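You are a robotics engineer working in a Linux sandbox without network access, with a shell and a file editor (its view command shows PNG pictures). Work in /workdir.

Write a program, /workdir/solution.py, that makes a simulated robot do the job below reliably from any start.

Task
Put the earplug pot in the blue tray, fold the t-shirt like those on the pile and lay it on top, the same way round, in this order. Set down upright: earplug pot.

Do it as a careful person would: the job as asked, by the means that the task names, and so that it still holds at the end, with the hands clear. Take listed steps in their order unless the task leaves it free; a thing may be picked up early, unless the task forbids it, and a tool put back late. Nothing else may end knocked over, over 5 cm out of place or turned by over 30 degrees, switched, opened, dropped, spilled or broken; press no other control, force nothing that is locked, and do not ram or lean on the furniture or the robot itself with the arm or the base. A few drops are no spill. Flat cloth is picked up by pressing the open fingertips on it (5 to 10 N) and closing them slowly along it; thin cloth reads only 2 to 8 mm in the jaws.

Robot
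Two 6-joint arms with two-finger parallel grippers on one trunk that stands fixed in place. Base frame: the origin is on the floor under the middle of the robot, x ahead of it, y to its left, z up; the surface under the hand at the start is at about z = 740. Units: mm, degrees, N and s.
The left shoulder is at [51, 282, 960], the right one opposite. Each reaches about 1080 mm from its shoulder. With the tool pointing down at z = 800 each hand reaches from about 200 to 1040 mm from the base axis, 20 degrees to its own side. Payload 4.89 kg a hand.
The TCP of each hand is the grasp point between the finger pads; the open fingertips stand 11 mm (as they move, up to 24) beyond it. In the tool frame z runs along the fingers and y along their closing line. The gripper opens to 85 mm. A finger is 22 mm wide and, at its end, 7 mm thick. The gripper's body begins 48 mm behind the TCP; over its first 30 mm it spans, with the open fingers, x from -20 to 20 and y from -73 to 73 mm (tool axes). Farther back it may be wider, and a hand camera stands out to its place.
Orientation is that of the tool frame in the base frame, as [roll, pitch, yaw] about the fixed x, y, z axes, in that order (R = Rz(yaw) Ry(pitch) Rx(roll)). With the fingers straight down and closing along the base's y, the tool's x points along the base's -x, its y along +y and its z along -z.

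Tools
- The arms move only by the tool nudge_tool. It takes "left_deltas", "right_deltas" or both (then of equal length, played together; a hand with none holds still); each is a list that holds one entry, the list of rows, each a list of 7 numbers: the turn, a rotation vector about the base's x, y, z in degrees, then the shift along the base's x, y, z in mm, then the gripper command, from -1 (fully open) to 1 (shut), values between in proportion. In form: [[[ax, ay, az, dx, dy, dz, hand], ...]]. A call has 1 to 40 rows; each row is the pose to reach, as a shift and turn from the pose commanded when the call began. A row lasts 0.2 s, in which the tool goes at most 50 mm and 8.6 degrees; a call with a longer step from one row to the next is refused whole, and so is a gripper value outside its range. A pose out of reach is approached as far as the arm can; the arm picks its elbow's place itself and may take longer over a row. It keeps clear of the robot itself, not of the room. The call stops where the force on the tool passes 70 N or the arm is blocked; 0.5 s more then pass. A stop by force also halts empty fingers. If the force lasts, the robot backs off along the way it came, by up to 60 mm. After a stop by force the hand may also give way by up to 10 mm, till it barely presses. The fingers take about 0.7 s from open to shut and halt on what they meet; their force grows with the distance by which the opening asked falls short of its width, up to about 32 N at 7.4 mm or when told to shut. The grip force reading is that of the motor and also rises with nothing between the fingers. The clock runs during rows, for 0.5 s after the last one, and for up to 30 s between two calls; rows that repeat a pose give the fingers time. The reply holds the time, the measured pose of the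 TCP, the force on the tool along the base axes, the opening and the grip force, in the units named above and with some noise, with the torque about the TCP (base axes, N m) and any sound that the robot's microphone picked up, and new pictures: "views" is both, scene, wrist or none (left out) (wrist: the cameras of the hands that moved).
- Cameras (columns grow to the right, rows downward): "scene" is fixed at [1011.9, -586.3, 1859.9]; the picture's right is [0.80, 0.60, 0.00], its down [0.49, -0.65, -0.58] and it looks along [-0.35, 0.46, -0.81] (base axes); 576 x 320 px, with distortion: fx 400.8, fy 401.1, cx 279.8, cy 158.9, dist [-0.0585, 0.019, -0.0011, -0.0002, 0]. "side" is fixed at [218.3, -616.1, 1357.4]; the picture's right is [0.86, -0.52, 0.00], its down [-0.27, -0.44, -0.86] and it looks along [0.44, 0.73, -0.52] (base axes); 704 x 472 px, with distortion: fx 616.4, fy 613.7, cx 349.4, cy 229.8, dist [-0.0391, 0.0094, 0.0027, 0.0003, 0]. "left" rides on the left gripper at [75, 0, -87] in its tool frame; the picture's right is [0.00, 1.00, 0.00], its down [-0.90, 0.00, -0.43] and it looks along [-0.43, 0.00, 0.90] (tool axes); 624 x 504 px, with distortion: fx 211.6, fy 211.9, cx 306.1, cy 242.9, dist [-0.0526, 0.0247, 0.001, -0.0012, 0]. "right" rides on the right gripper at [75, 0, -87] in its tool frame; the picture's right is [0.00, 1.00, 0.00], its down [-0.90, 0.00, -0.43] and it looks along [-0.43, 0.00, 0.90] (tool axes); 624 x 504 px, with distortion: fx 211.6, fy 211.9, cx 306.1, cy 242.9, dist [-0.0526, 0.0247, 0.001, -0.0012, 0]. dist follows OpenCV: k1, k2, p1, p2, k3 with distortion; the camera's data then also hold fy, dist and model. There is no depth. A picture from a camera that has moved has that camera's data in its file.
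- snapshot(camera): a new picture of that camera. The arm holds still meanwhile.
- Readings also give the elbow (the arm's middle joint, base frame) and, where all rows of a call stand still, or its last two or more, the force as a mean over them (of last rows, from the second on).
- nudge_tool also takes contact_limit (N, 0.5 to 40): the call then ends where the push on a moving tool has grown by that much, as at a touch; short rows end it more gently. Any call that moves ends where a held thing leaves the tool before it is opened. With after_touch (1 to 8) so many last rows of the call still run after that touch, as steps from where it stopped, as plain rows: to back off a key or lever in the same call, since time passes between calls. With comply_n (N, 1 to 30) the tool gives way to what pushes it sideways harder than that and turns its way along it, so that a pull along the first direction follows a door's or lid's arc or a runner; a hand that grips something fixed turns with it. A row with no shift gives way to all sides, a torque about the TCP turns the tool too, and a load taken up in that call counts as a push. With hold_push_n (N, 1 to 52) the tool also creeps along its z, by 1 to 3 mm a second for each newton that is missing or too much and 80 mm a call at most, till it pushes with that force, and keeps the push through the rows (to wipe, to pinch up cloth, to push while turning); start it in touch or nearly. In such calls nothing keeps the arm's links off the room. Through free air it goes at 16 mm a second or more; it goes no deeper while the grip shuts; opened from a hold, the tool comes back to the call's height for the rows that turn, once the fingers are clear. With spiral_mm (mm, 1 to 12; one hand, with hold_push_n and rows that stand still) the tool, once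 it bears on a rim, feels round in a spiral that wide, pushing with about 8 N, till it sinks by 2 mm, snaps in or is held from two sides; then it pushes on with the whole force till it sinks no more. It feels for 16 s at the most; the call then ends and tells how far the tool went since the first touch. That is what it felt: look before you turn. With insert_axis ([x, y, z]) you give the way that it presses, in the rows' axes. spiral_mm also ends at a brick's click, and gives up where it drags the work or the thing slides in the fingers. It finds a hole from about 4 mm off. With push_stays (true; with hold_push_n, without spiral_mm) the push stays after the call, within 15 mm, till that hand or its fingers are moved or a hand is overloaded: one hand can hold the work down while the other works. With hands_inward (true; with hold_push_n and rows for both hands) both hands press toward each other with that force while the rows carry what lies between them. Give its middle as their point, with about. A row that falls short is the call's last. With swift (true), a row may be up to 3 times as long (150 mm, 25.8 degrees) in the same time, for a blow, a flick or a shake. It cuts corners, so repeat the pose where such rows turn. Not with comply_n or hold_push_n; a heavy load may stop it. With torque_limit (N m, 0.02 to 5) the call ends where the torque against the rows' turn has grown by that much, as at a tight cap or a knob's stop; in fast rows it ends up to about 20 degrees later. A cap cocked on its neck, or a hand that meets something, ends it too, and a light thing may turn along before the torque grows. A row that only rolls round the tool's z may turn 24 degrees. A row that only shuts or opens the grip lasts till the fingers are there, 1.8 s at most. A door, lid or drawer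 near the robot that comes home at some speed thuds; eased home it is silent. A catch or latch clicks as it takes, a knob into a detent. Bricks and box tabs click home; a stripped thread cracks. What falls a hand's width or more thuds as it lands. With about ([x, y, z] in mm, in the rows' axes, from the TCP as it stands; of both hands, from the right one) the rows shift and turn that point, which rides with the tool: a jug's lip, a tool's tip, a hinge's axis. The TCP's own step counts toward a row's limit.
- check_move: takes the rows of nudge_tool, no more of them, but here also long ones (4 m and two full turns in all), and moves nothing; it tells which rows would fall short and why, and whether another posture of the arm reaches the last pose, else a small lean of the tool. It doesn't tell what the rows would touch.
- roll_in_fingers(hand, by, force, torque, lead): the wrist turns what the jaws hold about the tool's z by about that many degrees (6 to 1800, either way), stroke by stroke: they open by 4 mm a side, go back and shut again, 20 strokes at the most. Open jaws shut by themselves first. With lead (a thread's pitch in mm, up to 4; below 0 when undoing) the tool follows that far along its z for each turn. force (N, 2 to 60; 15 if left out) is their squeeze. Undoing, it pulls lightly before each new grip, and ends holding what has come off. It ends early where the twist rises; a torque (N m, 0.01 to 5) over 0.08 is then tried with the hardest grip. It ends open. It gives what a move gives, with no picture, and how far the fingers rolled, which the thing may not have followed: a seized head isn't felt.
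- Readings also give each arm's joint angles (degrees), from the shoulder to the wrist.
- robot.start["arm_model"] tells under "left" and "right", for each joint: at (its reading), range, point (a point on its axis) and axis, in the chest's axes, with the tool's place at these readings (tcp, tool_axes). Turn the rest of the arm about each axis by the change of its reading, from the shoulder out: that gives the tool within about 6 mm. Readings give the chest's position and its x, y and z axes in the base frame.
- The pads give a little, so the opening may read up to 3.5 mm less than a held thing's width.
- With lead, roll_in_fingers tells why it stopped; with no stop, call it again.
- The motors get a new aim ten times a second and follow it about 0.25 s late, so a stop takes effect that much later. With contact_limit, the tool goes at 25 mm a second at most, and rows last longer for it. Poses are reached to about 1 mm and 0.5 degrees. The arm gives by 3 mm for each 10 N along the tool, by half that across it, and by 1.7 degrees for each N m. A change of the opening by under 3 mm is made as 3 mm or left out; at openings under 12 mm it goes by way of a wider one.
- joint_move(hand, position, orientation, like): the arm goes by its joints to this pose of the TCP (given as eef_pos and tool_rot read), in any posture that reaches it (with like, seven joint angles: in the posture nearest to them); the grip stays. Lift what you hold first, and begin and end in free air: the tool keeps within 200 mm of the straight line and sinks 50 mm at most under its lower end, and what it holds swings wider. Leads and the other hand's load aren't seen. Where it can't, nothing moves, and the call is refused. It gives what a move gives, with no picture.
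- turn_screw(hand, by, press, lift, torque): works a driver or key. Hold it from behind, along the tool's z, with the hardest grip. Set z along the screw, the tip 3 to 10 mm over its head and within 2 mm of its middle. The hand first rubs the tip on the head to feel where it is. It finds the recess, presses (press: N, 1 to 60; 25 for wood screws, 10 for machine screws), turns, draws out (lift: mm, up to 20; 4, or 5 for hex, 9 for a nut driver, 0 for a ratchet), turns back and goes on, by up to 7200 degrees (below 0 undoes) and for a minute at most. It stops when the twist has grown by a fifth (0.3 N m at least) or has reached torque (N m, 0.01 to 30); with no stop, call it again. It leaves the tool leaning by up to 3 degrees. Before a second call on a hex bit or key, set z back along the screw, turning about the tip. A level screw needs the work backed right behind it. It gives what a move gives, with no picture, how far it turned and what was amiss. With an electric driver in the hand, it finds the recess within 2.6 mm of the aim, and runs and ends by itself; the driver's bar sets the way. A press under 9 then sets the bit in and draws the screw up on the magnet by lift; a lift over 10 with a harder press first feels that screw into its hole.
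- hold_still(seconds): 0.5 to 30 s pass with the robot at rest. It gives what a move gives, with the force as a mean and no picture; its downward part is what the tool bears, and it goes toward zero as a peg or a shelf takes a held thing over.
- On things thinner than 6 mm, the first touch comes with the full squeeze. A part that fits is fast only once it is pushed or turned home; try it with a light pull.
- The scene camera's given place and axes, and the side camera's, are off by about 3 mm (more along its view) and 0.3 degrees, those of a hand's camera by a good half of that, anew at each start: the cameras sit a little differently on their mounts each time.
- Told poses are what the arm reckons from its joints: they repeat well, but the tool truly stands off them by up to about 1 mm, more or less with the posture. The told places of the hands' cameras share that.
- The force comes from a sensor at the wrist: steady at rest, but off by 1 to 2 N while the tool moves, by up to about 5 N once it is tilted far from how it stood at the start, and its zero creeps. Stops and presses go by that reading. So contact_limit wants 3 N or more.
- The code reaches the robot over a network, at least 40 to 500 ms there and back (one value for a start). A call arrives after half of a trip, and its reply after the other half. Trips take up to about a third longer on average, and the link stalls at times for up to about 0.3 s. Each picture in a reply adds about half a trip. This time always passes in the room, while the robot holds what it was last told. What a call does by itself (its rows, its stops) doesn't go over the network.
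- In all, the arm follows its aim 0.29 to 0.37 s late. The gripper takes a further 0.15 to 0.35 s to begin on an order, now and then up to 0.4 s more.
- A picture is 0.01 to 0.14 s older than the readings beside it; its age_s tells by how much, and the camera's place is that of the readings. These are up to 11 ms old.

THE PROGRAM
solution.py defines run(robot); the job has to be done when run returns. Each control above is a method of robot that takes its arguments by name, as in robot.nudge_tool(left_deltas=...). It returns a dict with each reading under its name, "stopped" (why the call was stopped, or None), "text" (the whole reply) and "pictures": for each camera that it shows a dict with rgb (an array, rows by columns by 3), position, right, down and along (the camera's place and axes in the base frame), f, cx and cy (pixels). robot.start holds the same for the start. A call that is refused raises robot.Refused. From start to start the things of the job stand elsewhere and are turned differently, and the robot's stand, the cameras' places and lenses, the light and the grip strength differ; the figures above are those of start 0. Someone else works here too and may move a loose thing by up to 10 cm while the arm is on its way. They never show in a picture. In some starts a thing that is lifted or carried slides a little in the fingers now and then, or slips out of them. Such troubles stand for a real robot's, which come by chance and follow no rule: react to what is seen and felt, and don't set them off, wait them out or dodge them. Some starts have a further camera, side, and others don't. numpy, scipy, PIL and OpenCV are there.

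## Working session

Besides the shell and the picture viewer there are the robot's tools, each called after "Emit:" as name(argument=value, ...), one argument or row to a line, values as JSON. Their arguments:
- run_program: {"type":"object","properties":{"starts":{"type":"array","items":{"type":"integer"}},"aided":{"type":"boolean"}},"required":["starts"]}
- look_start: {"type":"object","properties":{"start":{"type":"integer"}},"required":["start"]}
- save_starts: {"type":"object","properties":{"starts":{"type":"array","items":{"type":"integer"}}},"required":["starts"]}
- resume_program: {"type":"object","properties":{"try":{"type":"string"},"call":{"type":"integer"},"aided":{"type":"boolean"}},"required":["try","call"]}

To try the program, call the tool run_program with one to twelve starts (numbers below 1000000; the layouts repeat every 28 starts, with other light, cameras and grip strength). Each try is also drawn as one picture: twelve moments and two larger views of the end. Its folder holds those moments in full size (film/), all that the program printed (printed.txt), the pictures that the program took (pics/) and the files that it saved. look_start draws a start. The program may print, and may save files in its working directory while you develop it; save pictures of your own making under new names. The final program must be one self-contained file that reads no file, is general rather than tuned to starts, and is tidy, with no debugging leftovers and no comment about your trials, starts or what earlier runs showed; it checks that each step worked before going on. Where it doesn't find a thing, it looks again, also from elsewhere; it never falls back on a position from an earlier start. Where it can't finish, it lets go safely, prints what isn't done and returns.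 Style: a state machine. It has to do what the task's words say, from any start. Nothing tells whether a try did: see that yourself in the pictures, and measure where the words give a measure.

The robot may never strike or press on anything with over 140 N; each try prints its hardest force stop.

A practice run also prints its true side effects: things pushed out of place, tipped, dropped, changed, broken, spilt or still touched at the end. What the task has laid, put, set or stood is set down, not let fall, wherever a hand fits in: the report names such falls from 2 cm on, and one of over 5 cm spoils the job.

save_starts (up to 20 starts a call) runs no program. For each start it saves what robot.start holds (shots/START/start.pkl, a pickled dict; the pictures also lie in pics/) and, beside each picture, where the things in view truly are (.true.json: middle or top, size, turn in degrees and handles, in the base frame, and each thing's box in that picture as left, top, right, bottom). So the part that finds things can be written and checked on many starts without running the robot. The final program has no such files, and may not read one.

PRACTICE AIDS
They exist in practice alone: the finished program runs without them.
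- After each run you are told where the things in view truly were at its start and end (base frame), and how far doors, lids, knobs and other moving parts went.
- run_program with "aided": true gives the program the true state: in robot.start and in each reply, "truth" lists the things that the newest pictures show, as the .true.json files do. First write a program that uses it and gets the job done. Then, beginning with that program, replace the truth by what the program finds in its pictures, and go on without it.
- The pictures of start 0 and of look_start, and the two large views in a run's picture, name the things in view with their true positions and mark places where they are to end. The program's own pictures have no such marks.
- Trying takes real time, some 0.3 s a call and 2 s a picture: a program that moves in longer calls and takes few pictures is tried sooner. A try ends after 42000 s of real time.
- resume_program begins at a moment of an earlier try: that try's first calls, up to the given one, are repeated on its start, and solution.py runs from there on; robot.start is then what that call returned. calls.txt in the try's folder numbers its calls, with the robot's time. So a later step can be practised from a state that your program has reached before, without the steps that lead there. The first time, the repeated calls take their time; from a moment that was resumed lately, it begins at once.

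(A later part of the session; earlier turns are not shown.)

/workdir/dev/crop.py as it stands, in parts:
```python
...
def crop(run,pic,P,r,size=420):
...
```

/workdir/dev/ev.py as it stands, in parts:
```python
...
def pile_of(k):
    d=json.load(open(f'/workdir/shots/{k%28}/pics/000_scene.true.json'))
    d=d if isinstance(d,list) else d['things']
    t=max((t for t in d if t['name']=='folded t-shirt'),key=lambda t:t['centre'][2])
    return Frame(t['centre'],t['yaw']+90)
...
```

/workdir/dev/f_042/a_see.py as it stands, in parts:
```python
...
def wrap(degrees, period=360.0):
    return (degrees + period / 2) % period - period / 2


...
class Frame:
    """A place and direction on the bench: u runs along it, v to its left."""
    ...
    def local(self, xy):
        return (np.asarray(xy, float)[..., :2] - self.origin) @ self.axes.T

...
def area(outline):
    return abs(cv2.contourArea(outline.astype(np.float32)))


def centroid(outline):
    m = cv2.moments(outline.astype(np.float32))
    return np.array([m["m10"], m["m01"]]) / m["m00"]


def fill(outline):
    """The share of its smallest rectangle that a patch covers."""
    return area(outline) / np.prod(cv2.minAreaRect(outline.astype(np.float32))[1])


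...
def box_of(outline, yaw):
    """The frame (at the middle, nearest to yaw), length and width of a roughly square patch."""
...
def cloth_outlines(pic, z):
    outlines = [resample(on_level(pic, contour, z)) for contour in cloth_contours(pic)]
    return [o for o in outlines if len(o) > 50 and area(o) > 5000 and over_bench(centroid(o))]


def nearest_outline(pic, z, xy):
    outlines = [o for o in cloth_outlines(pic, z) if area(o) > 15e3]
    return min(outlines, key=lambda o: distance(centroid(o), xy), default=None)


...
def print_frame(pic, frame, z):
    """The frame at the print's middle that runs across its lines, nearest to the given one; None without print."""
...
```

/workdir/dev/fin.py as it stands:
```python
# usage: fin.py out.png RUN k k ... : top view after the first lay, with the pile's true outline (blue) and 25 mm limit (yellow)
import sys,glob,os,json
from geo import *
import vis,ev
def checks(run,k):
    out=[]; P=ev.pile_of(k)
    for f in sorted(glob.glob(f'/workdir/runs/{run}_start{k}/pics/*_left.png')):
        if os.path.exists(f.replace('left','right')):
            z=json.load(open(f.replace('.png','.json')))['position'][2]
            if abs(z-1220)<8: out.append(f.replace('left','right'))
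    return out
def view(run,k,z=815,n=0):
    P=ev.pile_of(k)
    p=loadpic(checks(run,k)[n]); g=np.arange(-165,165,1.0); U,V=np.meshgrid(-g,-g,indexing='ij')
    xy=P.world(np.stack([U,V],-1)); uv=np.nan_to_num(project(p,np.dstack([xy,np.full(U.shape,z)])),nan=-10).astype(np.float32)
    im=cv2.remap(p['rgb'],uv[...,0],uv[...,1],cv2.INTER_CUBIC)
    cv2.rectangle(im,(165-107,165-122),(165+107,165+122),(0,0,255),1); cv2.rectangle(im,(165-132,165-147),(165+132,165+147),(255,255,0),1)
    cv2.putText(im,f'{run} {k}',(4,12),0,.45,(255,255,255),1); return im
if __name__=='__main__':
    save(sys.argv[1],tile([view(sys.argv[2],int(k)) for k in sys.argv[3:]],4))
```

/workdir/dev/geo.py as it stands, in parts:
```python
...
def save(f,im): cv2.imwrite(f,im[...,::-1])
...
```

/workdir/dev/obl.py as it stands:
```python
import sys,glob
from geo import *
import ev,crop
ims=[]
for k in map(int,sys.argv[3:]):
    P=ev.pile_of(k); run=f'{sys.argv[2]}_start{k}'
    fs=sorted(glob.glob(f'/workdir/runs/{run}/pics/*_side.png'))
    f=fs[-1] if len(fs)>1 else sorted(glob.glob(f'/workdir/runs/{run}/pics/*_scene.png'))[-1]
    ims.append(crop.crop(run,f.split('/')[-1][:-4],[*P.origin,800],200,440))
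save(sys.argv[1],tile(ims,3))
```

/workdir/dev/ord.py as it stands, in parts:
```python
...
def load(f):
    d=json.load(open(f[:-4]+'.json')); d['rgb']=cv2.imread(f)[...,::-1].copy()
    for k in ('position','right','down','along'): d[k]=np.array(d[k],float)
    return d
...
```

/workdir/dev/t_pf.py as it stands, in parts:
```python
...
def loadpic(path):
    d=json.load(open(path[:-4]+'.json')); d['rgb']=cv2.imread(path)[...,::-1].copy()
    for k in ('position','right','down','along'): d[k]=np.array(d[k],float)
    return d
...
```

View /workdir/dev/o.png

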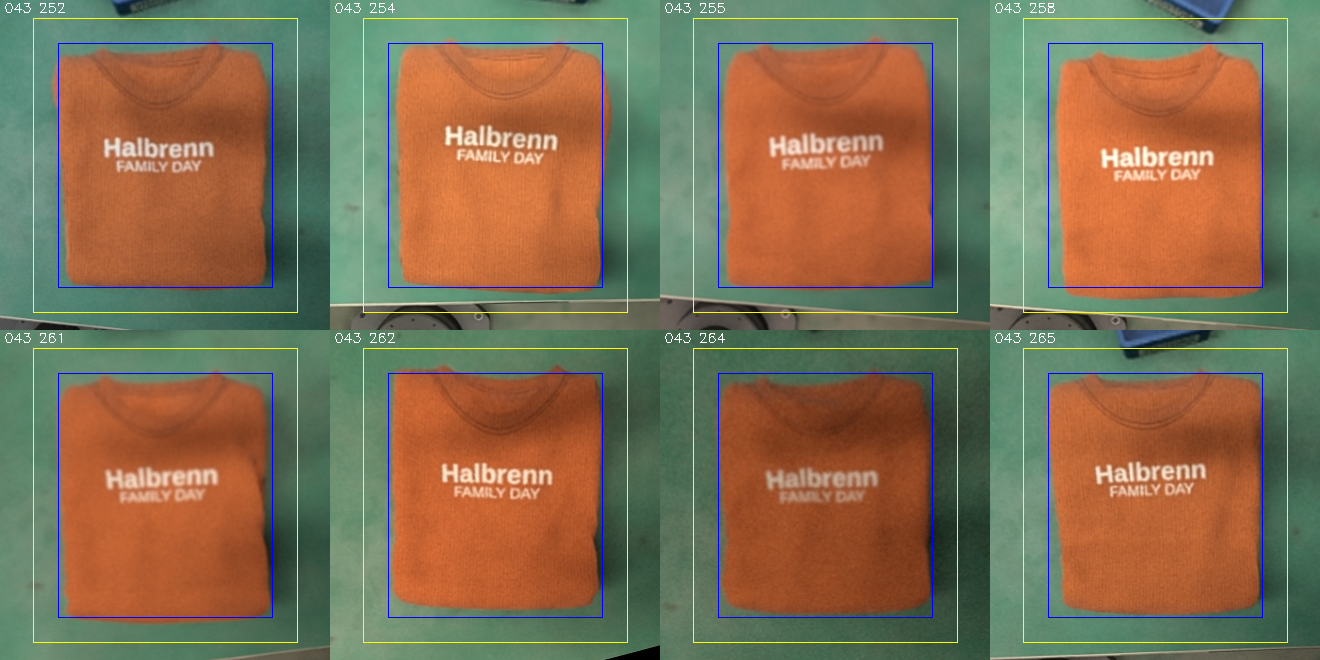

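View /workdir/dev/o2.png

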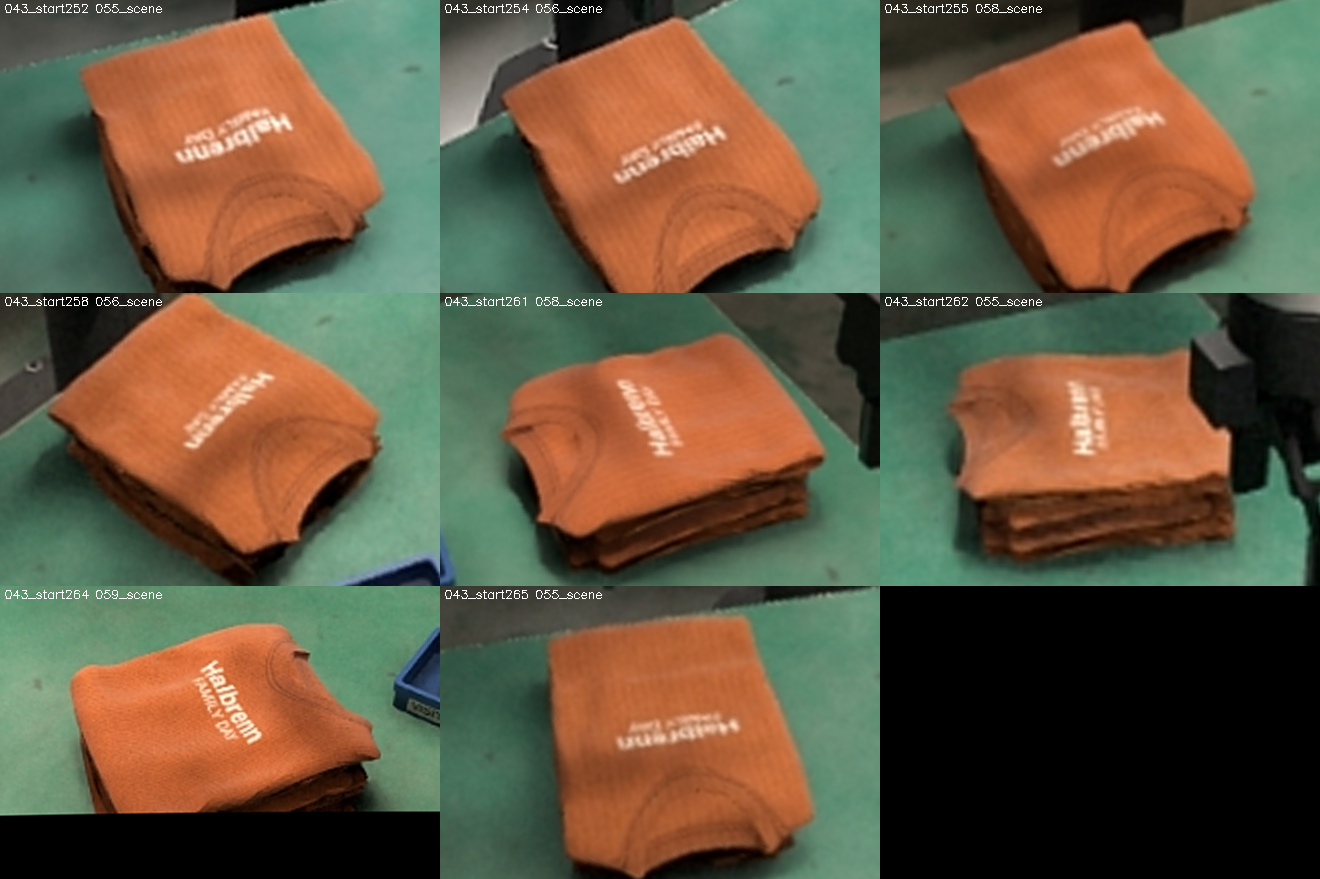

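Emit:
run_program(
  starts=[268,269,270,272,273,274,276,277],
)

```text
start 268: the program ran to its end; ended at 164 s after 47 calls; force stops 0; side effects: none; picture: runs/044_start268/film.png
truly, at the start (base frame, mm): earplug pot middle [861.0, -18.0, 766.0], turned 122.0 degrees; tray top [900.0, -129.0, 744.0], turned -69.0 degrees; small t-shirt middle [787.0, 339.0, 742.0], its own corners (two of the hem, then the upper outer ends) [[520.0, 168.0, 742.0], [535.0, 533.0, 742.0], [925.0, 608.0, 742.0], [902.0, 60.0, 742.0]], the middle of its top edge [1011.0, 330.0, 742.0], 100% lying open; folded t-shirt middle [632.0, -161.0, 792.0], turned -84.0 degrees; folded t-shirt middle [639.0, -150.0, 771.0], turned -82.0 degrees; folded t-shirt middle [635.0, -159.0, 750.0], turned -85.0 degrees
truly, at the end (base frame, mm): earplug pot middle [903.0, -129.0, 770.0], turned 108.0 degrees; tray top [900.0, -129.0, 744.0], turned -69.0 degrees; small t-shirt middle [624.0, -163.0, 814.0], its own corners (two of the hem, then the upper outer ends) [[717.0, -107.0, 807.0], [725.0, -198.0, 809.0], [667.0, -119.0, 817.0], [675.0, -206.0, 823.0]], the middle of its top edge [755.0, -148.0, 800.0], 29% lying open; folded t-shirt middle [632.0, -161.0, 792.0], turned -84.0 degrees; folded t-shirt middle [639.0, -150.0, 771.0], turned -82.0 degrees; folded t-shirt middle [635.0, -159.0, 750.0], turned -85.0 degrees; blue tray middle [900.0, -129.0, 757.0], turned -69.0 degrees
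Done.

start 269: the program ran to its end; ended at 143 s after 46 calls; force stops 0; side effects: none; picture: runs/044_start269/film.png
truly, at the start (base frame, mm): earplug pot middle [818.0, -22.0, 766.0], turned -26.0 degrees; tray top [888.0, -140.0, 744.0], turned -54.0 degrees; small t-shirt middle [698.0, 315.0, 742.0], its own corners (two of the hem, then the upper outer ends) [[445.0, 124.0, 742.0], [433.0, 489.0, 742.0], [816.0, 594.0, 743.0], [834.0, 45.0, 742.0]], the middle of its top edge [922.0, 323.0, 742.0], 100% lying open; folded t-shirt middle [564.0, -107.0, 792.0], turned -91.0 degrees; folded t-shirt middle [569.0, -102.0, 771.0], turned -90.0 degrees; folded t-shirt middle [563.0, -110.0, 750.0], turned -93.0 degrees
truly, at the end (base frame, mm): earplug pot middle [886.0, -140.0, 770.0], turned -26.0 degrees; tray top [888.0, -140.0, 744.0], turned -54.0 degrees; small t-shirt middle [561.0, -110.0, 816.0], its own corners (two of the hem, then the upper outer ends) [[676.0, -71.0, 809.0], [670.0, -170.0, 810.0], [613.0, -94.0, 814.0], [613.0, -156.0, 824.0]], the middle of its top edge [681.0, -111.0, 803.0], 27% lying open; folded t-shirt middle [564.0, -107.0, 792.0], turned -91.0 degrees; folded t-shirt middle [569.0, -102.0, 771.0], turned -90.0 degrees; folded t-shirt middle [563.0, -110.0, 750.0], turned -93.0 degrees; blue tray middle [888.0, -140.0, 757.0], turned -54.0 degrees
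Done.

start 270: the program ran to its end; ended at 156 s after 45 calls; force stops 0; side effects: none; picture: runs/044_start270/film.png
truly, at the start (base frame, mm): earplug pot middle [797.0, -28.0, 766.0], turned 109.0 degrees; tray top [850.0, -225.0, 744.0], turned -103.0 degrees; small t-shirt middle [751.0, 267.0, 742.0], its own corners (two of the hem, then the upper outer ends) [[474.0, 113.0, 742.0], [512.0, 475.0, 742.0], [906.0, 527.0, 743.0], [848.0, -19.0, 743.0]], the middle of its top edge [974.0, 243.0, 742.0], 100% lying open; folded t-shirt middle [620.0, -241.0, 792.0], turned -85.0 degrees; folded t-shirt middle [627.0, -231.0, 771.0], turned -84.0 degrees; folded t-shirt middle [622.0, -239.0, 750.0], turned -86.0 degrees; blue tray middle [850.0, -225.0, 757.0], turned -103.0 degrees
truly, at the end (base frame, mm): earplug pot middle [855.0, -228.0, 770.0], turned 108.0 degrees; tray top [850.0, -225.0, 744.0], turned -103.0 degrees; small t-shirt middle [623.0, -247.0, 816.0], its own corners (two of the hem, then the upper outer ends) [[710.0, -202.0, 813.0], [720.0, -283.0, 809.0], [675.0, -218.0, 820.0], [683.0, -288.0, 833.0]], the middle of its top edge [748.0, -243.0, 791.0], 27% lying open; folded t-shirt middle [620.0, -241.0, 792.0], turned -85.0 degrees; folded t-shirt middle [627.0, -231.0, 771.0], turned -84.0 degrees; folded t-shirt middle [622.0, -239.0, 750.0], turned -86.0 degrees; blue tray middle [850.0, -225.0, 757.0], turned -103.0 degrees
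Done.

start 272: the program ran to its end; ended at 145 s after 46 calls; force stops 0; side effects: none; picture: runs/044_start272/film.png
truly, at the start (base frame, mm): earplug pot middle [694.0, -4.0, 766.0], turned 165.0 degrees; tray top [829.0, -222.0, 744.0], turned -144.0 degrees; small t-shirt middle [705.0, 279.0, 742.0], its own corners (two of the hem, then the upper outer ends) [[455.0, 84.0, 742.0], [437.0, 449.0, 742.0], [818.0, 560.0, 743.0], [845.0, 11.0, 743.0]], the middle of its top edge [929.0, 290.0, 742.0], 100% lying open; folded t-shirt middle [569.0, -213.0, 792.0], turned -91.0 degrees; folded t-shirt middle [574.0, -207.0, 771.0], turned -90.0 degrees; folded t-shirt middle [567.0, -215.0, 750.0], turned -92.0 degrees; blue tray middle [829.0, -222.0, 757.0], turned -144.0 degrees
truly, at the end (base frame, mm): earplug pot middle [825.0, -219.0, 770.0], turned 166.0 degrees; tray top [829.0, -222.0, 744.0], turned -144.0 degrees; small t-shirt middle [567.0, -216.0, 815.0], its own corners (two of the hem, then the upper outer ends) [[669.0, -177.0, 808.0], [666.0, -277.0, 807.0], [612.0, -182.0, 814.0], [609.0, -270.0, 829.0]], the middle of its top edge [693.0, -211.0, 796.0], 27% lying open; folded t-shirt middle [569.0, -213.0, 792.0], turned -91.0 degrees; folded t-shirt middle [574.0, -207.0, 771.0], turned -90.0 degrees; folded t-shirt middle [567.0, -215.0, 750.0], turned -92.0 degrees; blue tray middle [829.0, -222.0, 757.0], turned -144.0 degrees
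Done.

start 273: the program ran to its end; ended at 141 s after 44 calls; force stops 0; side effects: none; picture: runs/044_start273/film.png
truly, at the start (base frame, mm): earplug pot middle [746.0, -154.0, 766.0], turned -100.0 degrees; tray top [751.0, -331.0, 744.0], turned -73.0 degrees; small t-shirt middle [582.0, 213.0, 742.0], its own corners (two of the hem, then the upper outer ends) [[321.0, 32.0, 742.0], [324.0, 397.0, 742.0], [711.0, 486.0, 743.0], [707.0, -63.0, 742.0]], the middle of its top edge [806.0, 211.0, 742.0], 100% lying open; blue tray middle [751.0, -331.0, 757.0], turned -73.0 degrees; folded t-shirt middle [481.0, -140.0, 792.0], turned -86.0 degrees; folded t-shirt middle [489.0, -131.0, 771.0], turned -85.0 degrees; folded t-shirt middle [484.0, -139.0, 750.0], turned -88.0 degrees; carton middle [1000.0, -400.0, 810.0], turned -94.0 degrees; pen pot middle [1050.0, -150.0, 789.0], turned -90.0 degrees
truly, at the end (base frame, mm): earplug pot middle [749.0, -331.0, 770.0], turned -102.0 degrees; tray top [751.0, -331.0, 744.0], turned -73.0 degrees; small t-shirt middle [479.0, -147.0, 814.0], its own corners (two of the hem, then the upper outer ends) [[562.0, -87.0, 817.0], [577.0, -183.0, 812.0], [517.0, -109.0, 813.0], [538.0, -199.0, 829.0]], the middle of its top edge [608.0, -145.0, 793.0], 28% lying open; folded t-shirt middle [481.0, -140.0, 792.0], turned -86.0 degrees; folded t-shirt middle [489.0, -131.0, 771.0], turned -85.0 degrees; folded t-shirt middle [484.0, -139.0, 750.0], turned -88.0 degrees; blue tray middle [751.0, -331.0, 757.0], turned -73.0 degrees
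Done.

start 274: the program ran to its end; ended at 147 s after 44 calls; force stops 0; side effects: none; picture: runs/044_start274/film.png
truly, at the start (base frame, mm): earplug pot middle [867.0, -132.0, 766.0], turned -180.0 degrees; tray top [804.0, -275.0, 744.0], turned -95.0 degrees; small t-shirt middle [622.0, 222.0, 742.0], its own corners (two of the hem, then the upper outer ends) [[359.0, 44.0, 742.0], [366.0, 409.0, 742.0], [754.0, 494.0, 743.0], [744.0, -55.0, 743.0]], the middle of its top edge [846.0, 217.0, 742.0], 100% lying open; folded t-shirt middle [543.0, -157.0, 792.0], turned -112.0 degrees; folded t-shirt middle [549.0, -155.0, 771.0], turned -111.0 degrees; folded t-shirt middle [541.0, -157.0, 750.0], turned -114.0 degrees; blue tray middle [804.0, -275.0, 757.0], turned -95.0 degrees
truly, at the end (base frame, mm): earplug pot middle [806.0, -273.0, 770.0], turned -180.0 degrees; tray top [804.0, -275.0, 744.0], turned -95.0 degrees; small t-shirt middle [545.0, -158.0, 816.0], its own corners (two of the hem, then the upper outer ends) [[662.0, -154.0, 807.0], [616.0, -247.0, 811.0], [604.0, -129.0, 814.0], [567.0, -225.0, 832.0]], the middle of its top edge [658.0, -200.0, 796.0], 27% lying open; folded t-shirt middle [543.0, -157.0, 792.0], turned -112.0 degrees; folded t-shirt middle [549.0, -155.0, 771.0], turned -111.0 degrees; folded t-shirt middle [541.0, -157.0, 750.0], turned -114.0 degrees; blue tray middle [804.0, -275.0, 757.0], turned -95.0 degrees
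Done.

start 276: the program ran to its end; ended at 191 s after 60 calls; force stops 0; side effects: none; picture: runs/044_start276/film.png
truly, at the start (base frame, mm): earplug pot middle [828.0, -6.0, 766.0], turned 73.0 degrees; tray top [899.0, -123.0, 744.0], turned -120.0 degrees; small t-shirt middle [726.0, 358.0, 742.0], its own corners (two of the hem, then the upper outer ends) [[466.0, 176.0, 742.0], [467.0, 541.0, 742.0], [853.0, 632.0, 743.0], [852.0, 83.0, 743.0]], the middle of its top edge [950.0, 357.0, 742.0], 100% lying open; folded t-shirt middle [619.0, -57.0, 792.0], turned -78.0 degrees; folded t-shirt middle [625.0, -46.0, 771.0], turned -77.0 degrees; folded t-shirt middle [621.0, -53.0, 750.0], turned -80.0 degrees; blue tray middle [899.0, -123.0, 757.0], turned -120.0 degrees; carton middle [1100.0, -250.0, 810.0], turned -94.0 degrees
truly, at the end (base frame, mm): earplug pot middle [898.0, -124.0, 770.0], turned 74.0 degrees; tray top [899.0, -123.0, 744.0], turned -120.0 degrees; small t-shirt middle [615.0, -56.0, 815.0], its own corners (two of the hem, then the upper outer ends) [[711.0, 11.0, 811.0], [729.0, -73.0, 812.0], [635.0, 2.0, 814.0], [666.0, -88.0, 820.0]], the middle of its top edge [732.0, -22.0, 801.0], 28% lying open; folded t-shirt middle [619.0, -57.0, 792.0], turned -78.0 degrees; folded t-shirt middle [625.0, -46.0, 771.0], turned -77.0 degrees; folded t-shirt middle [621.0, -53.0, 750.0], turned -80.0 degrees; blue tray middle [899.0, -123.0, 757.0], turned -120.0 degrees
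Done.

start 277: the program ran to its end; ended at 157 s after 45 calls; force stops 0; side effects: none; picture: runs/044_start277/film.png
truly, at the start (base frame, mm): earplug pot middle [920.0, 91.0, 766.0], turned 43.0 degrees; tray top [831.0, -125.0, 744.0], turned -88.0 degrees; small t-shirt middle [670.0, 330.0, 742.0], its own corners (two of the hem, then the upper outer ends) [[420.0, 135.0, 742.0], [401.0, 499.0, 742.0], [782.0, 611.0, 743.0], [811.0, 63.0, 743.0]], the middle of its top edge [894.0, 342.0, 742.0], 100% lying open; folded t-shirt middle [568.0, -73.0, 792.0], turned -88.0 degrees; folded t-shirt middle [576.0, -65.0, 771.0], turned -87.0 degrees; folded t-shirt middle [568.0, -74.0, 750.0], turned -90.0 degrees; blue tray middle [831.0, -125.0, 757.0], turned -88.0 degrees
truly, at the end (base frame, mm): earplug pot middle [837.0, -123.0, 770.0], turned 33.0 degrees; tray top [831.0, -125.0, 744.0], turned -88.0 degrees; small t-shirt middle [567.0, -79.0, 814.0], its own corners (two of the hem, then the upper outer ends) [[660.0, -27.0, 813.0], [664.0, -130.0, 807.0], [618.0, -41.0, 809.0], [632.0, -116.0, 820.0]], the middle of its top edge [694.0, -76.0, 793.0], 28% lying open; folded t-shirt middle [568.0, -73.0, 792.0], turned -88.0 degrees; folded t-shirt middle [576.0, -65.0, 771.0], turned -87.0 degrees; folded t-shirt middle [568.0, -74.0, 750.0], turned -90.0 degrees; blue tray middle [831.0, -125.0, 757.0], turned -88.0 degrees
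Done.
```

```bash
cd /workdir/dev; python ex.py 044; python ord.py 044; cp o.png m1.png; python fin.py o.png 044 268 269 270 272 273 274 276 277; python obl.py o2.png 044 268 269 270 272 273 274 276 277; cat /workdir/runs/044_start276/calls.txt | awk '{printf "%s:%s%s ", $1,$2,($4=="nudge_tool"?"":"("$4")")}'; echo; python - <<'E'
import glob,json,os
for f in sorted(glob.glob('/workdir/runs/044_start276/pics/*_right.json'))[:22]:
    d=json.load(open(f)); print(os.path.basename(f)[:3],[round(x) for x in d['position']],end=' | ')
E
```

```text
044   268   250   203   258  -127  -131  -127  -131   121    12     1    -1   107  -112   632  -161     6
044   269   236   193   243  -114  -117  -117  -117   126    12     1    -3   102  -112   564  -107    -1
044   270   244   191   254  -106  -112  -111  -114   124    29    -4    -4    96  -106   620  -241     5
044   272   239   196   247  -114  -116  -112  -117   125    23     7    -0   105  -106   569  -213    -1
044   273   241   196   248  -116  -121  -119  -121   127    23    -8    -3   107  -115   481  -140     4
044   274   238   192   245  -109  -112  -110  -114   125    23     8     1   106   -99   543  -157   -22
044   276   240   204   249  -114  -116  -115  -117   124    13     7     1   112  -105   619   -57    12
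044   277   248   199   256  -118  -120  -119  -121   126    23    -4    -3    99  -113   568   -73     2
        k     L     W   Lptp  backL backM backR umin umax  prU   prV  prYaw vmax  vmin  px py pyaw
mean   272   242   197   250  -115  -118  -116  -119   125    20     1    -2   104  -108   574  -144     1
sd     3.0   4.6   4.6   5.1   6.0   5.6   5.0   5.3   1.8   6.0   5.7   1.9   4.7   5.0  46.5  59.8   9.4
044_start268 14 3:921,-15/0 4:952,-19/0 5:952,-19/0 6:952,-19/0 10:- 13:902,-130/0
044_start269 13 3:819,-25/0 4:819,-23/0 8:925,-145/0 9:912,-143/0 12:890,-142/0
044_start270 12 3:795,-28/0 4:795,-28/0 8:881,-227/0 11:856,-228/0
044_start272 12 3:696,-2/0 4:695,-2/0 8:866,-226/0 11:829,-216/0
044_start273 12 3:746,-156/0 4:747,-157/0 8:783,-330/0 11:752,-332/0
044_start274 12 3:867,-130/0 4:866,-130/0 8:832,-270/0 11:808,-271/0
044_start276 12 3:827,-5/0 4:825,-5/0 8:932,-124/0 11:900,-123/0
044_start277 12 3:920,93/0 4:919,92/0 8:- 11:841,-120/0
1:1.9 2:4.6 3:7.8 4:9.4 5:12.7 6:15.8 7:18.1 8:19.5 9:22.5 10:26.2 11:29.3 12:31.4 13:33.8 14:36.3 15:40.1 16:43.7 17:46.4 18:50.1 19:54.9 20:58.0 21:60.0 22:62.4 23:64.9 24:69.0 25:72.6 26:76.3 27:81.0 28:84.2 29:86.3 30:88.6 31:91.1 32:95.4 33:99.0 34:101.8 35:104.7 36:108.0 37:112.7 38:116.8 39:118.9 40:121.3 41:123.9 42:129.2 43:136.3 44:139.5 45:141.6 46:143.9 47:146.4 48:150.7 49:155.0 50:157.9 51:162.6 52:166.7 53:172.4 54:174.5 55:177.7 56:179.2 57:181.4 58:184.6 59:186.1 60:190.1 
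000 [630, -230, 1060] | 001 [589, -211, 1160] | 002 [590, -55, 1161] | 003 [754, -6, 938] | 004 [752, -4, 919] | 008 [828, -124, 915] | 011 [823, -122, 947] | 012 [589, -57, 1161] | 013 [590, -58, 1161] | 014 [588, -57, 1160] | 015 [590, -58, 1159] | 023 [590, -59, 1161] | 024 [589, -57, 1160] | 025 [589, -58, 1160] | 026 [590, -58, 1161] | 032 [590, -58, 1161] | 033 [590, -58, 1160] | 034 [590, -57, 1161] | 035 [588, -58, 1160] | 040 [574, 76, 1053] | 044 [590, -58, 1160] | 045 [590, -58, 1161] | 
```

View /workdir/dev/o.png

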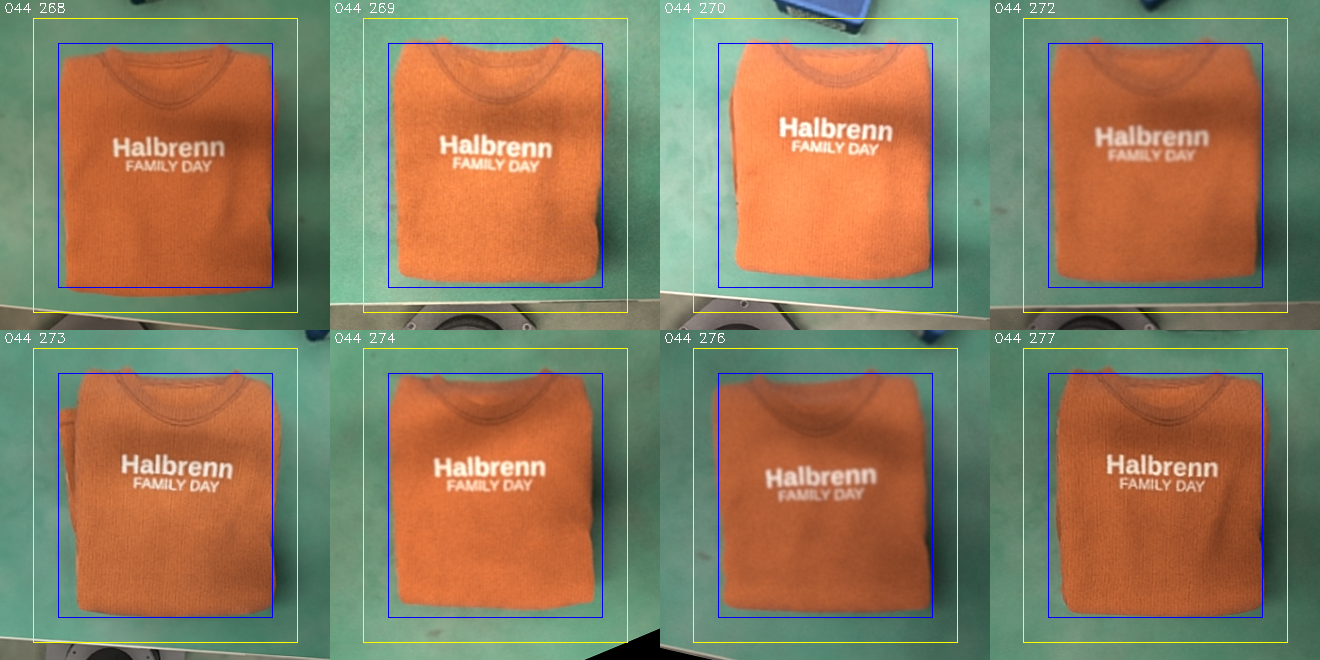

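View /workdir/runs/044_start276/film.png

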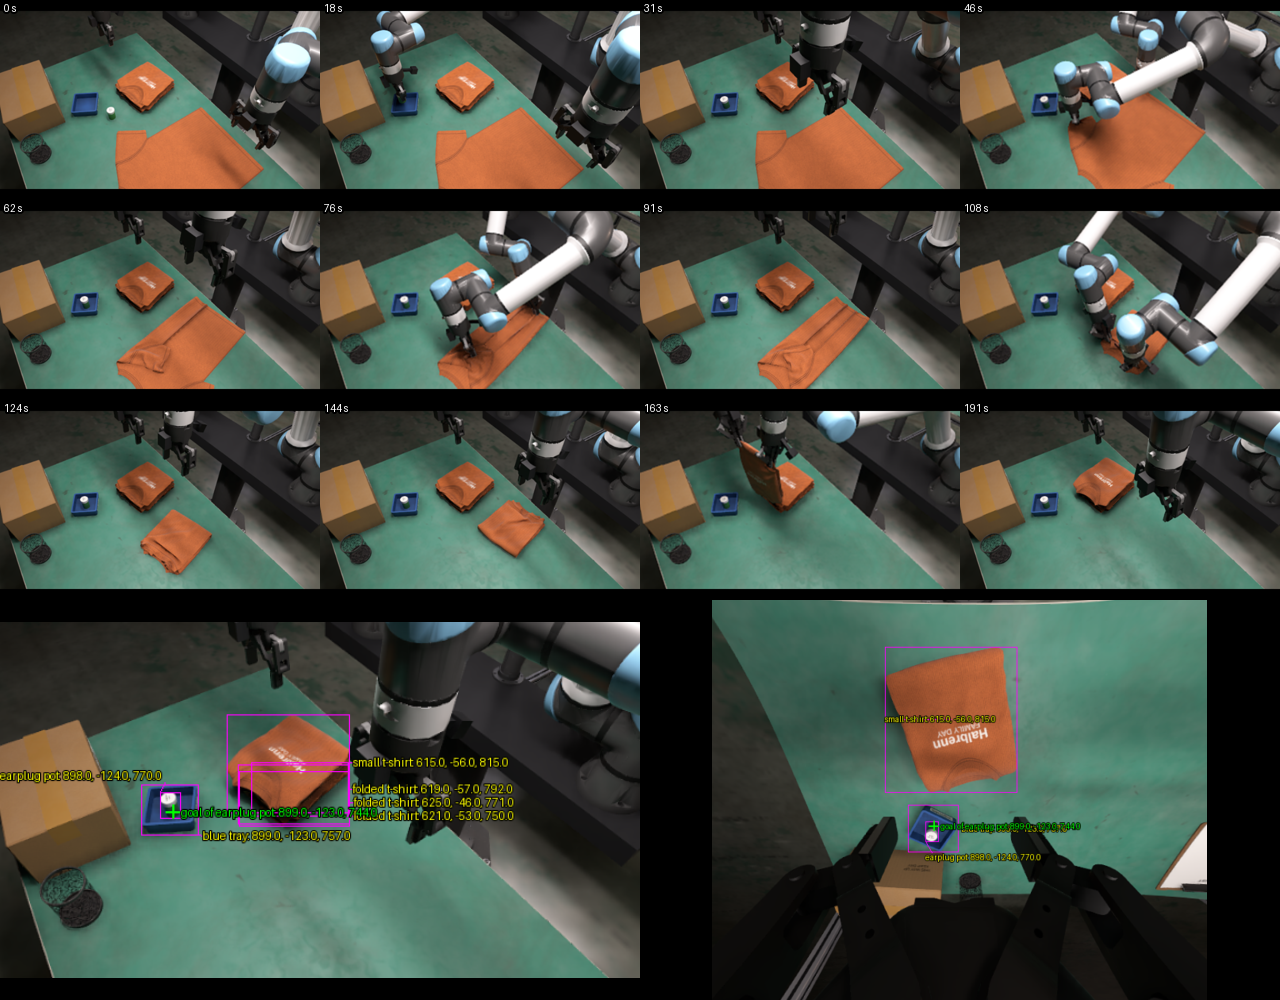

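```bash
cd /workdir/dev; python st.py 044:273 044:270 043:254 042:259; cp o.png m2.png; python - <<'E'
import fin,cv2,numpy as np
from geo import *
import ev,crop,glob
a=cv2.resize(fin.view('044',273),None,fx=2,fy=2,interpolation=cv2.INTER_CUBIC)
P=ev.pile_of(273); run='044_start273'; ims=[]
for cam in ('scene','left','side'):
    fs=sorted(glob.glob(f'/workdir/runs/{run}/pics/*_{cam}.png'))
    if fs: ims.append(cv2.resize(crop.crop(run,fs[-1].split('/')[-1][:-4],[*P.origin,800],200,440),(495,330)))
b=np.vstack(ims[:2]); save('m1.png',np.hstack([a,b]))
E
```

```text
(no output)
```

View /workdir/dev/m1.png

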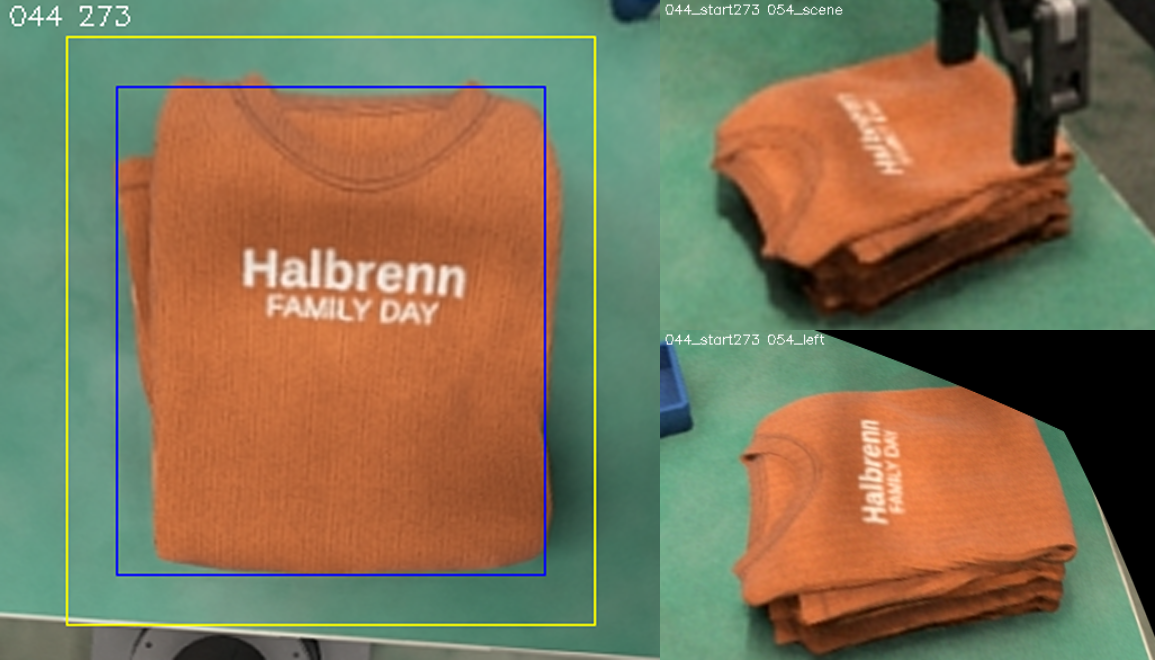

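View /workdir/dev/m2.png

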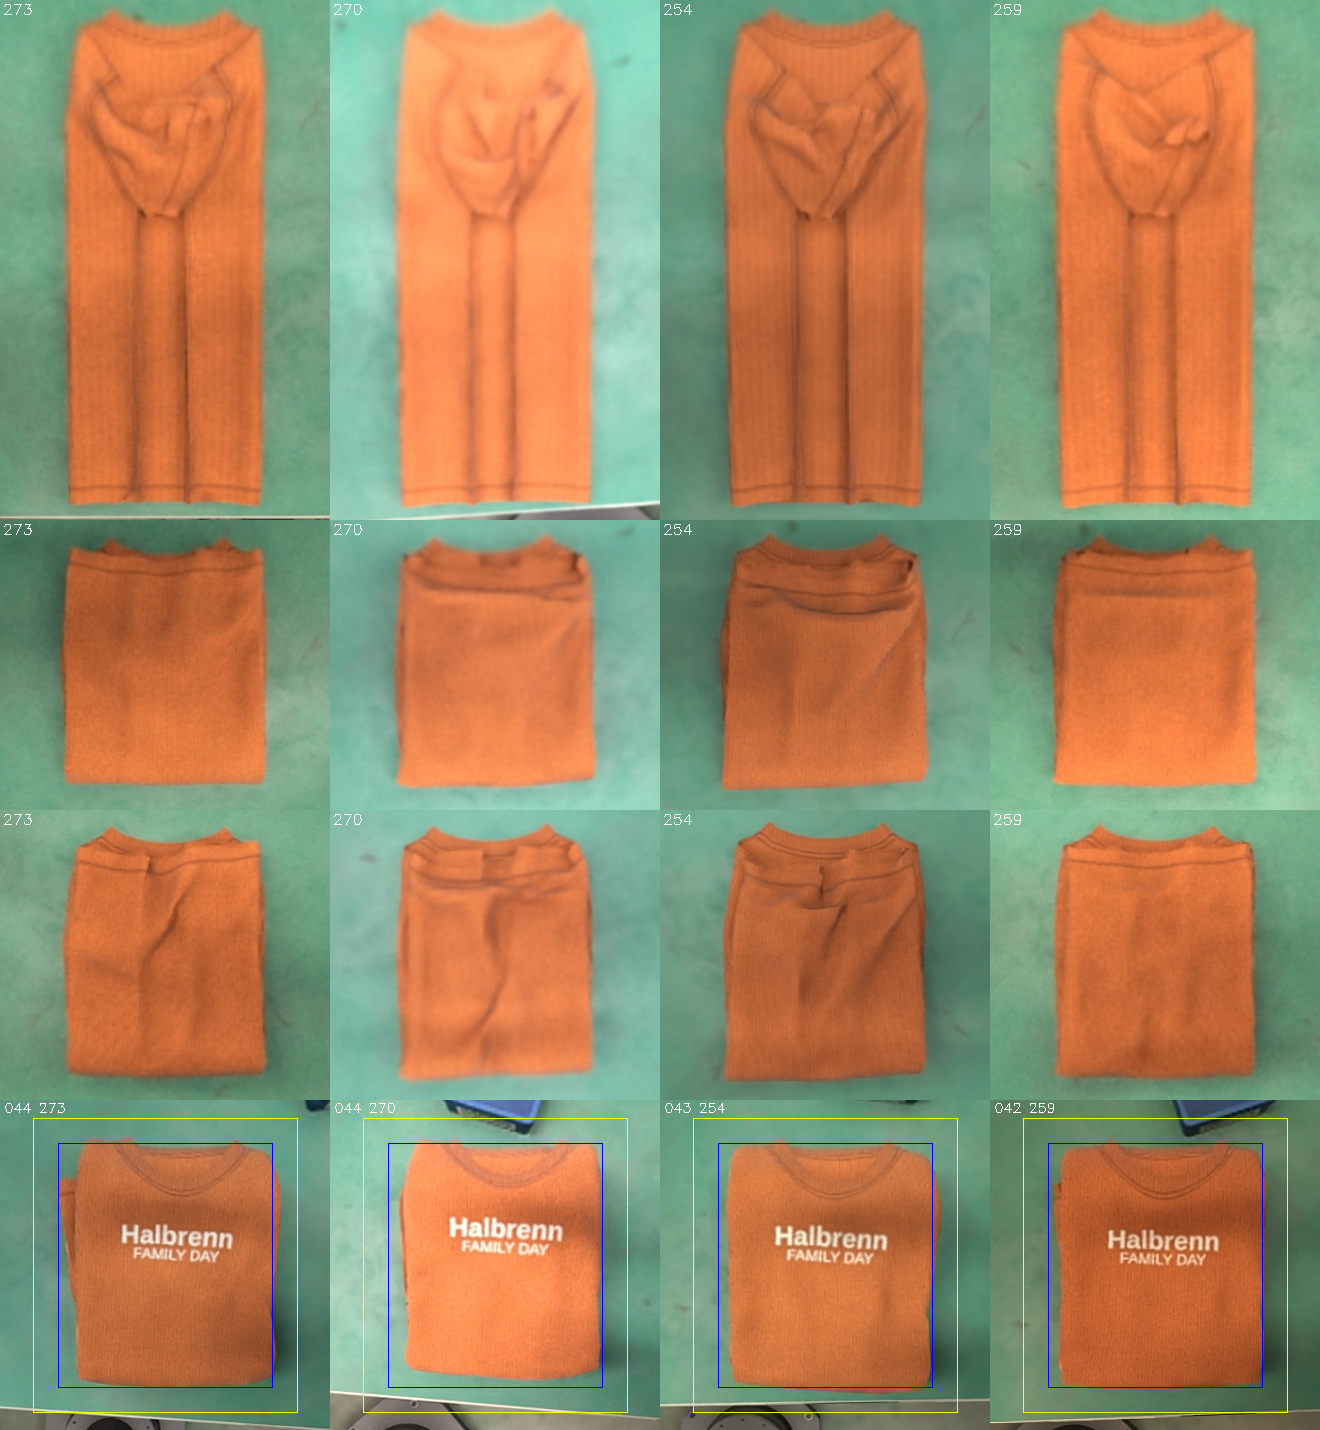

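```bash
cd /workdir/dev; cat st.py | head -40; cat pk3.py | head -40
```

```text
# strip, first pack, last pack and the laid shirt of plain runs
from nk2 import *
from PIL import Image
import fin
items=[a.split(':') for a in sys.argv[1:]]
def top(p,fr,hu,hv,z):
    xy,sh=m.level_grid(fr,hu-.5,hv-.5,1); im=np.zeros((*sh,3),np.uint8)
    for r in range(0,sh[0],30):
        q=xy.reshape(*sh,2)[r:r+30]; im[r:r+30]=np.clip(m.sample(p,p['rgb'],q.reshape(-1,2),z).reshape(len(q),sh[1],3),0,255)
    return np.ascontiguousarray(im[::-1,::-1])
o=Image.new('RGB',(330*len(items),520+290+290+330))
for i,(run,k) in enumerate(items):
    d=f'/workdir/runs/{run}_start{k}'; strip=None; packs=[]
    for f in sorted(glob.glob(d+'/pics/*_left.png')):
        p=loadpic(f); O=[q for q in m.cloth_outlines(p,745) if 35e3<m.area(q)<115e3 and np.linalg.norm(m.centroid(q)-p['position'][:2])<170 and m.fill(q)>.8]
        if not O or p['position'][2]<1100: continue
        if m.area(O[0])>75e3: strip=p,O[0]
        elif strip: packs.append((p,O[0]))
    for (p,O),y0,hu,yaw in ((strip,0,260,0),(packs[0],520,145,0),(packs[-1],810,145,180)):
        im=top(p,m.box_of(O,yaw)[0],hu,165,747); cv2.putText(im,k,(2,14),0,.5,(255,255,255)); o.paste(Image.fromarray(im),(330*i,y0))
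    o.paste(Image.fromarray(fin.view(run,int(k))),(330*i,1100))
o.save('o.png')
# strip and first pack pictures with the true hem corners (dev logs)
from nk2 import *
from PIL import Image
run=sys.argv[1]; ks=sys.argv[2:]
o=Image.new('RGB',(300*len(ks),520+330))
def top(p,fr,hu,hv,z):
    xy,sh=m.level_grid(fr,hu-.5,hv-.5,1); im=np.zeros((*sh,3),np.uint8)
    for r in range(0,sh[0],30):
        q=xy.reshape(*sh,2)[r:r+30]; im[r:r+30]=np.clip(m.sample(p,p['rgb'],q.reshape(-1,2),z).reshape(len(q),sh[1],3),0,255)
    return np.ascontiguousarray(im[::-1,::-1])
for i,k in enumerate(ks):
    d=f'/workdir/runs/{run}_start{k}'; L=open(d+'/log.txt').read().split('\n')
    side=[l for l in L if l.startswith('side')][-1]; pack=[l for l in L if l.startswith('pack')][0]
    strip=first=None
    for f in sorted(glob.glob(d+'/pics/*_left.png')):
        p=loadpic(f); O=[q for q in m.cloth_outlines(p,745) if 35e3<m.area(q)<115e3 and np.linalg.norm(m.centroid(q)-p['position'][:2])<170 and m.fill(q)>.8]
        if not O or p['position'][2]<1100: continue
        if m.area(O[0])>75e3: strip=p,O[0]
        elif strip and not first: first=p,O[0]
    fr=m.box_of(strip[1],0)[0]
    for (p,O),l,y0,hu,F in ((strip,side,0,260,fr),(first,pack,520,165,m.box_of(first[1],0)[0])):
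        im=top(p,F,hu,150,747)
        for q,c in [(q,(0,0,255)) for q in ev.arr(l,'own')[:2]]+[(ev.arr(l,'nec'),(255,0,255))]:
            u,v=F.local(q); cv2.circle(im,(int(150-v),int(hu-u)),3,c,-1)
        cv2.putText(im,k,(2,14),0,.5,(255,255,255)); o.paste(Image.fromarray(im),(300*i,y0))
o.save('o.png')
```

```bash
cd /workdir/dev; cat > bias.py <<'E'
# hem-corner offsets on the bench (strip vs packs) and after laying (how far the outline bulges on each side)
from nk2 import *
import fin
from multiprocessing import Pool
def collar(uv):
    z=[uv[np.abs(uv[:,1]-at)<h] for at,h in ((57,28),(-57,28))]
    l,r=(q[q[:,0].argmax()] for q in z); return (l+r)/2
def ext(uv,c,du):
    b=np.abs(uv[:,0]-(c[0]-du))<5
    return uv[b,1].max()-c[1], c[1]-uv[b,1].min()
def one(d):
    run,k=os.path.basename(d).split('_start'); k=int(k); strip=None; packs=[]
    for f in sorted(glob.glob(d+'/pics/*_left.png')):
        p=loadpic(f)
        if p['position'][2]<1100: continue
        O=[q for q in m.cloth_outlines(p,745) if 35e3<m.area(q)<115e3 and np.linalg.norm(m.centroid(q)-p['position'][:2])<170 and m.fill(q)>.8]
        if not O: continue
        if m.area(O[0])>75e3: strip=O[0]
        elif strip is not None: packs.append(O[0])
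    row=[]
    for O,yaw in ((strip,0),(packs[0],0),(packs[-1],180)):
        uv=m.box_of(O,yaw)[0].local(O); c=collar(uv); row+=[*ext(uv,c,33),c[1]]
    P=ev.pile_of(k); P=m.Frame(P.origin,P.yaw); p=loadpic(fin.checks(run,k)[0]); O=m.nearest_outline(p,812,P.origin)
    pf=m.print_frame(p,P,822); uv=pf.local(O); b=(uv[:,0]>10)&(uv[:,0]<85)
    row+=[uv[b,1].max(),-uv[b,1].min(),m.wrap(pf.yaw-P.yaw)]
    return [int(run),k]+row
if __name__=='__main__':
    ds=[d for r in sys.argv[1:] for d in sorted(glob.glob(f'/workdir/runs/{r}_start*'))]
    A=np.array(Pool(4).map(one,ds)); np.save('bias.npy',A)
    print('run   k | strip L R c | pack0 L R c | packN L R c | laid L R yaw')
    for r in A[np.argsort(-np.maximum(A[:,11],A[:,12]))][:16]: print(' '.join(f'{x:5.0f}' for x in r))
    print('mean',' '.join(f'{x:5.1f}' for x in A.mean(0)[2:])); print('sd  ',' '.join(f'{x:5.1f}' for x in A.std(0)[2:]))
    print(np.round(np.corrcoef(A[:,2:].T)[-3:],2))
E
time python bias.py 035 036 037 039 042 043 044
```

```text
run   k | strip L R c | pack0 L R c | packN L R c | laid L R yaw
   42   278    95    98     2   100   100     1    98    98    -0    98   122     3
   44   273    95    92    -5   102    96    -3    94    93    -3   120   105    -3
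   42   266    99    97    -2   101   100    -0   103    96    -2   101   118     1
   36   202    96    98    -0   102    94    -4   100    93    -3   105   118     1
   42   263    92    97     2    98    99     2   100    97    -2   104   117     1
   35   210   101    91    -4   102    97    -3   103    90    -6    98   117     2
   43   265    95    90    -4    97    93    -1    98    91    -4   100   117     2
   39   240    93    88    -3   101    91    -6    98    88    -6    97   116     2
   36   204    92    96    -0    95    97    -1    94    95    -2   105   116     2
   37   219    94   103     2    98   104     2    96   103     2   101   116     5
   39   234    98    88    -7    99    94    -4    99    92    -4   102   116    -2
   39   236    97    84    -4    97    89    -1    96    88    -1    96   115    -1
   42   256   101    87    -6   101    98    -4   103    91    -8    99   115     3
   36   207    93    89    -0    97    94     1    97    92    -2    98   115     1
   42   271    94   105     3    83   122    18    94   107     5   102   115     3
   44   272    96    91    -4   102    93    -5    99    90    -8    99   114    -0
mean  95.0  93.6  -1.7  98.3  97.2  -0.4  97.3  94.2  -1.9 103.0 110.7  -0.0
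sd     3.3   5.3   3.1   4.8   6.0   4.7   3.9   5.1   3.4   4.0   4.1   2.6
[[-0.16  0.27  0.16 -0.08  0.2   0.05 -0.2   0.29  0.17  1.   -0.46 -0.41]
 [ 0.24 -0.02 -0.05 -0.02  0.03  0.05  0.25 -0.02 -0.13 -0.46  1.    0.48]
 [ 0.13  0.27  0.25 -0.03  0.23  0.12  0.15  0.26  0.06 -0.41  0.48  1.  ]]
real	0m9.397s
user	0m16.375s
sys	0m1.451s
```

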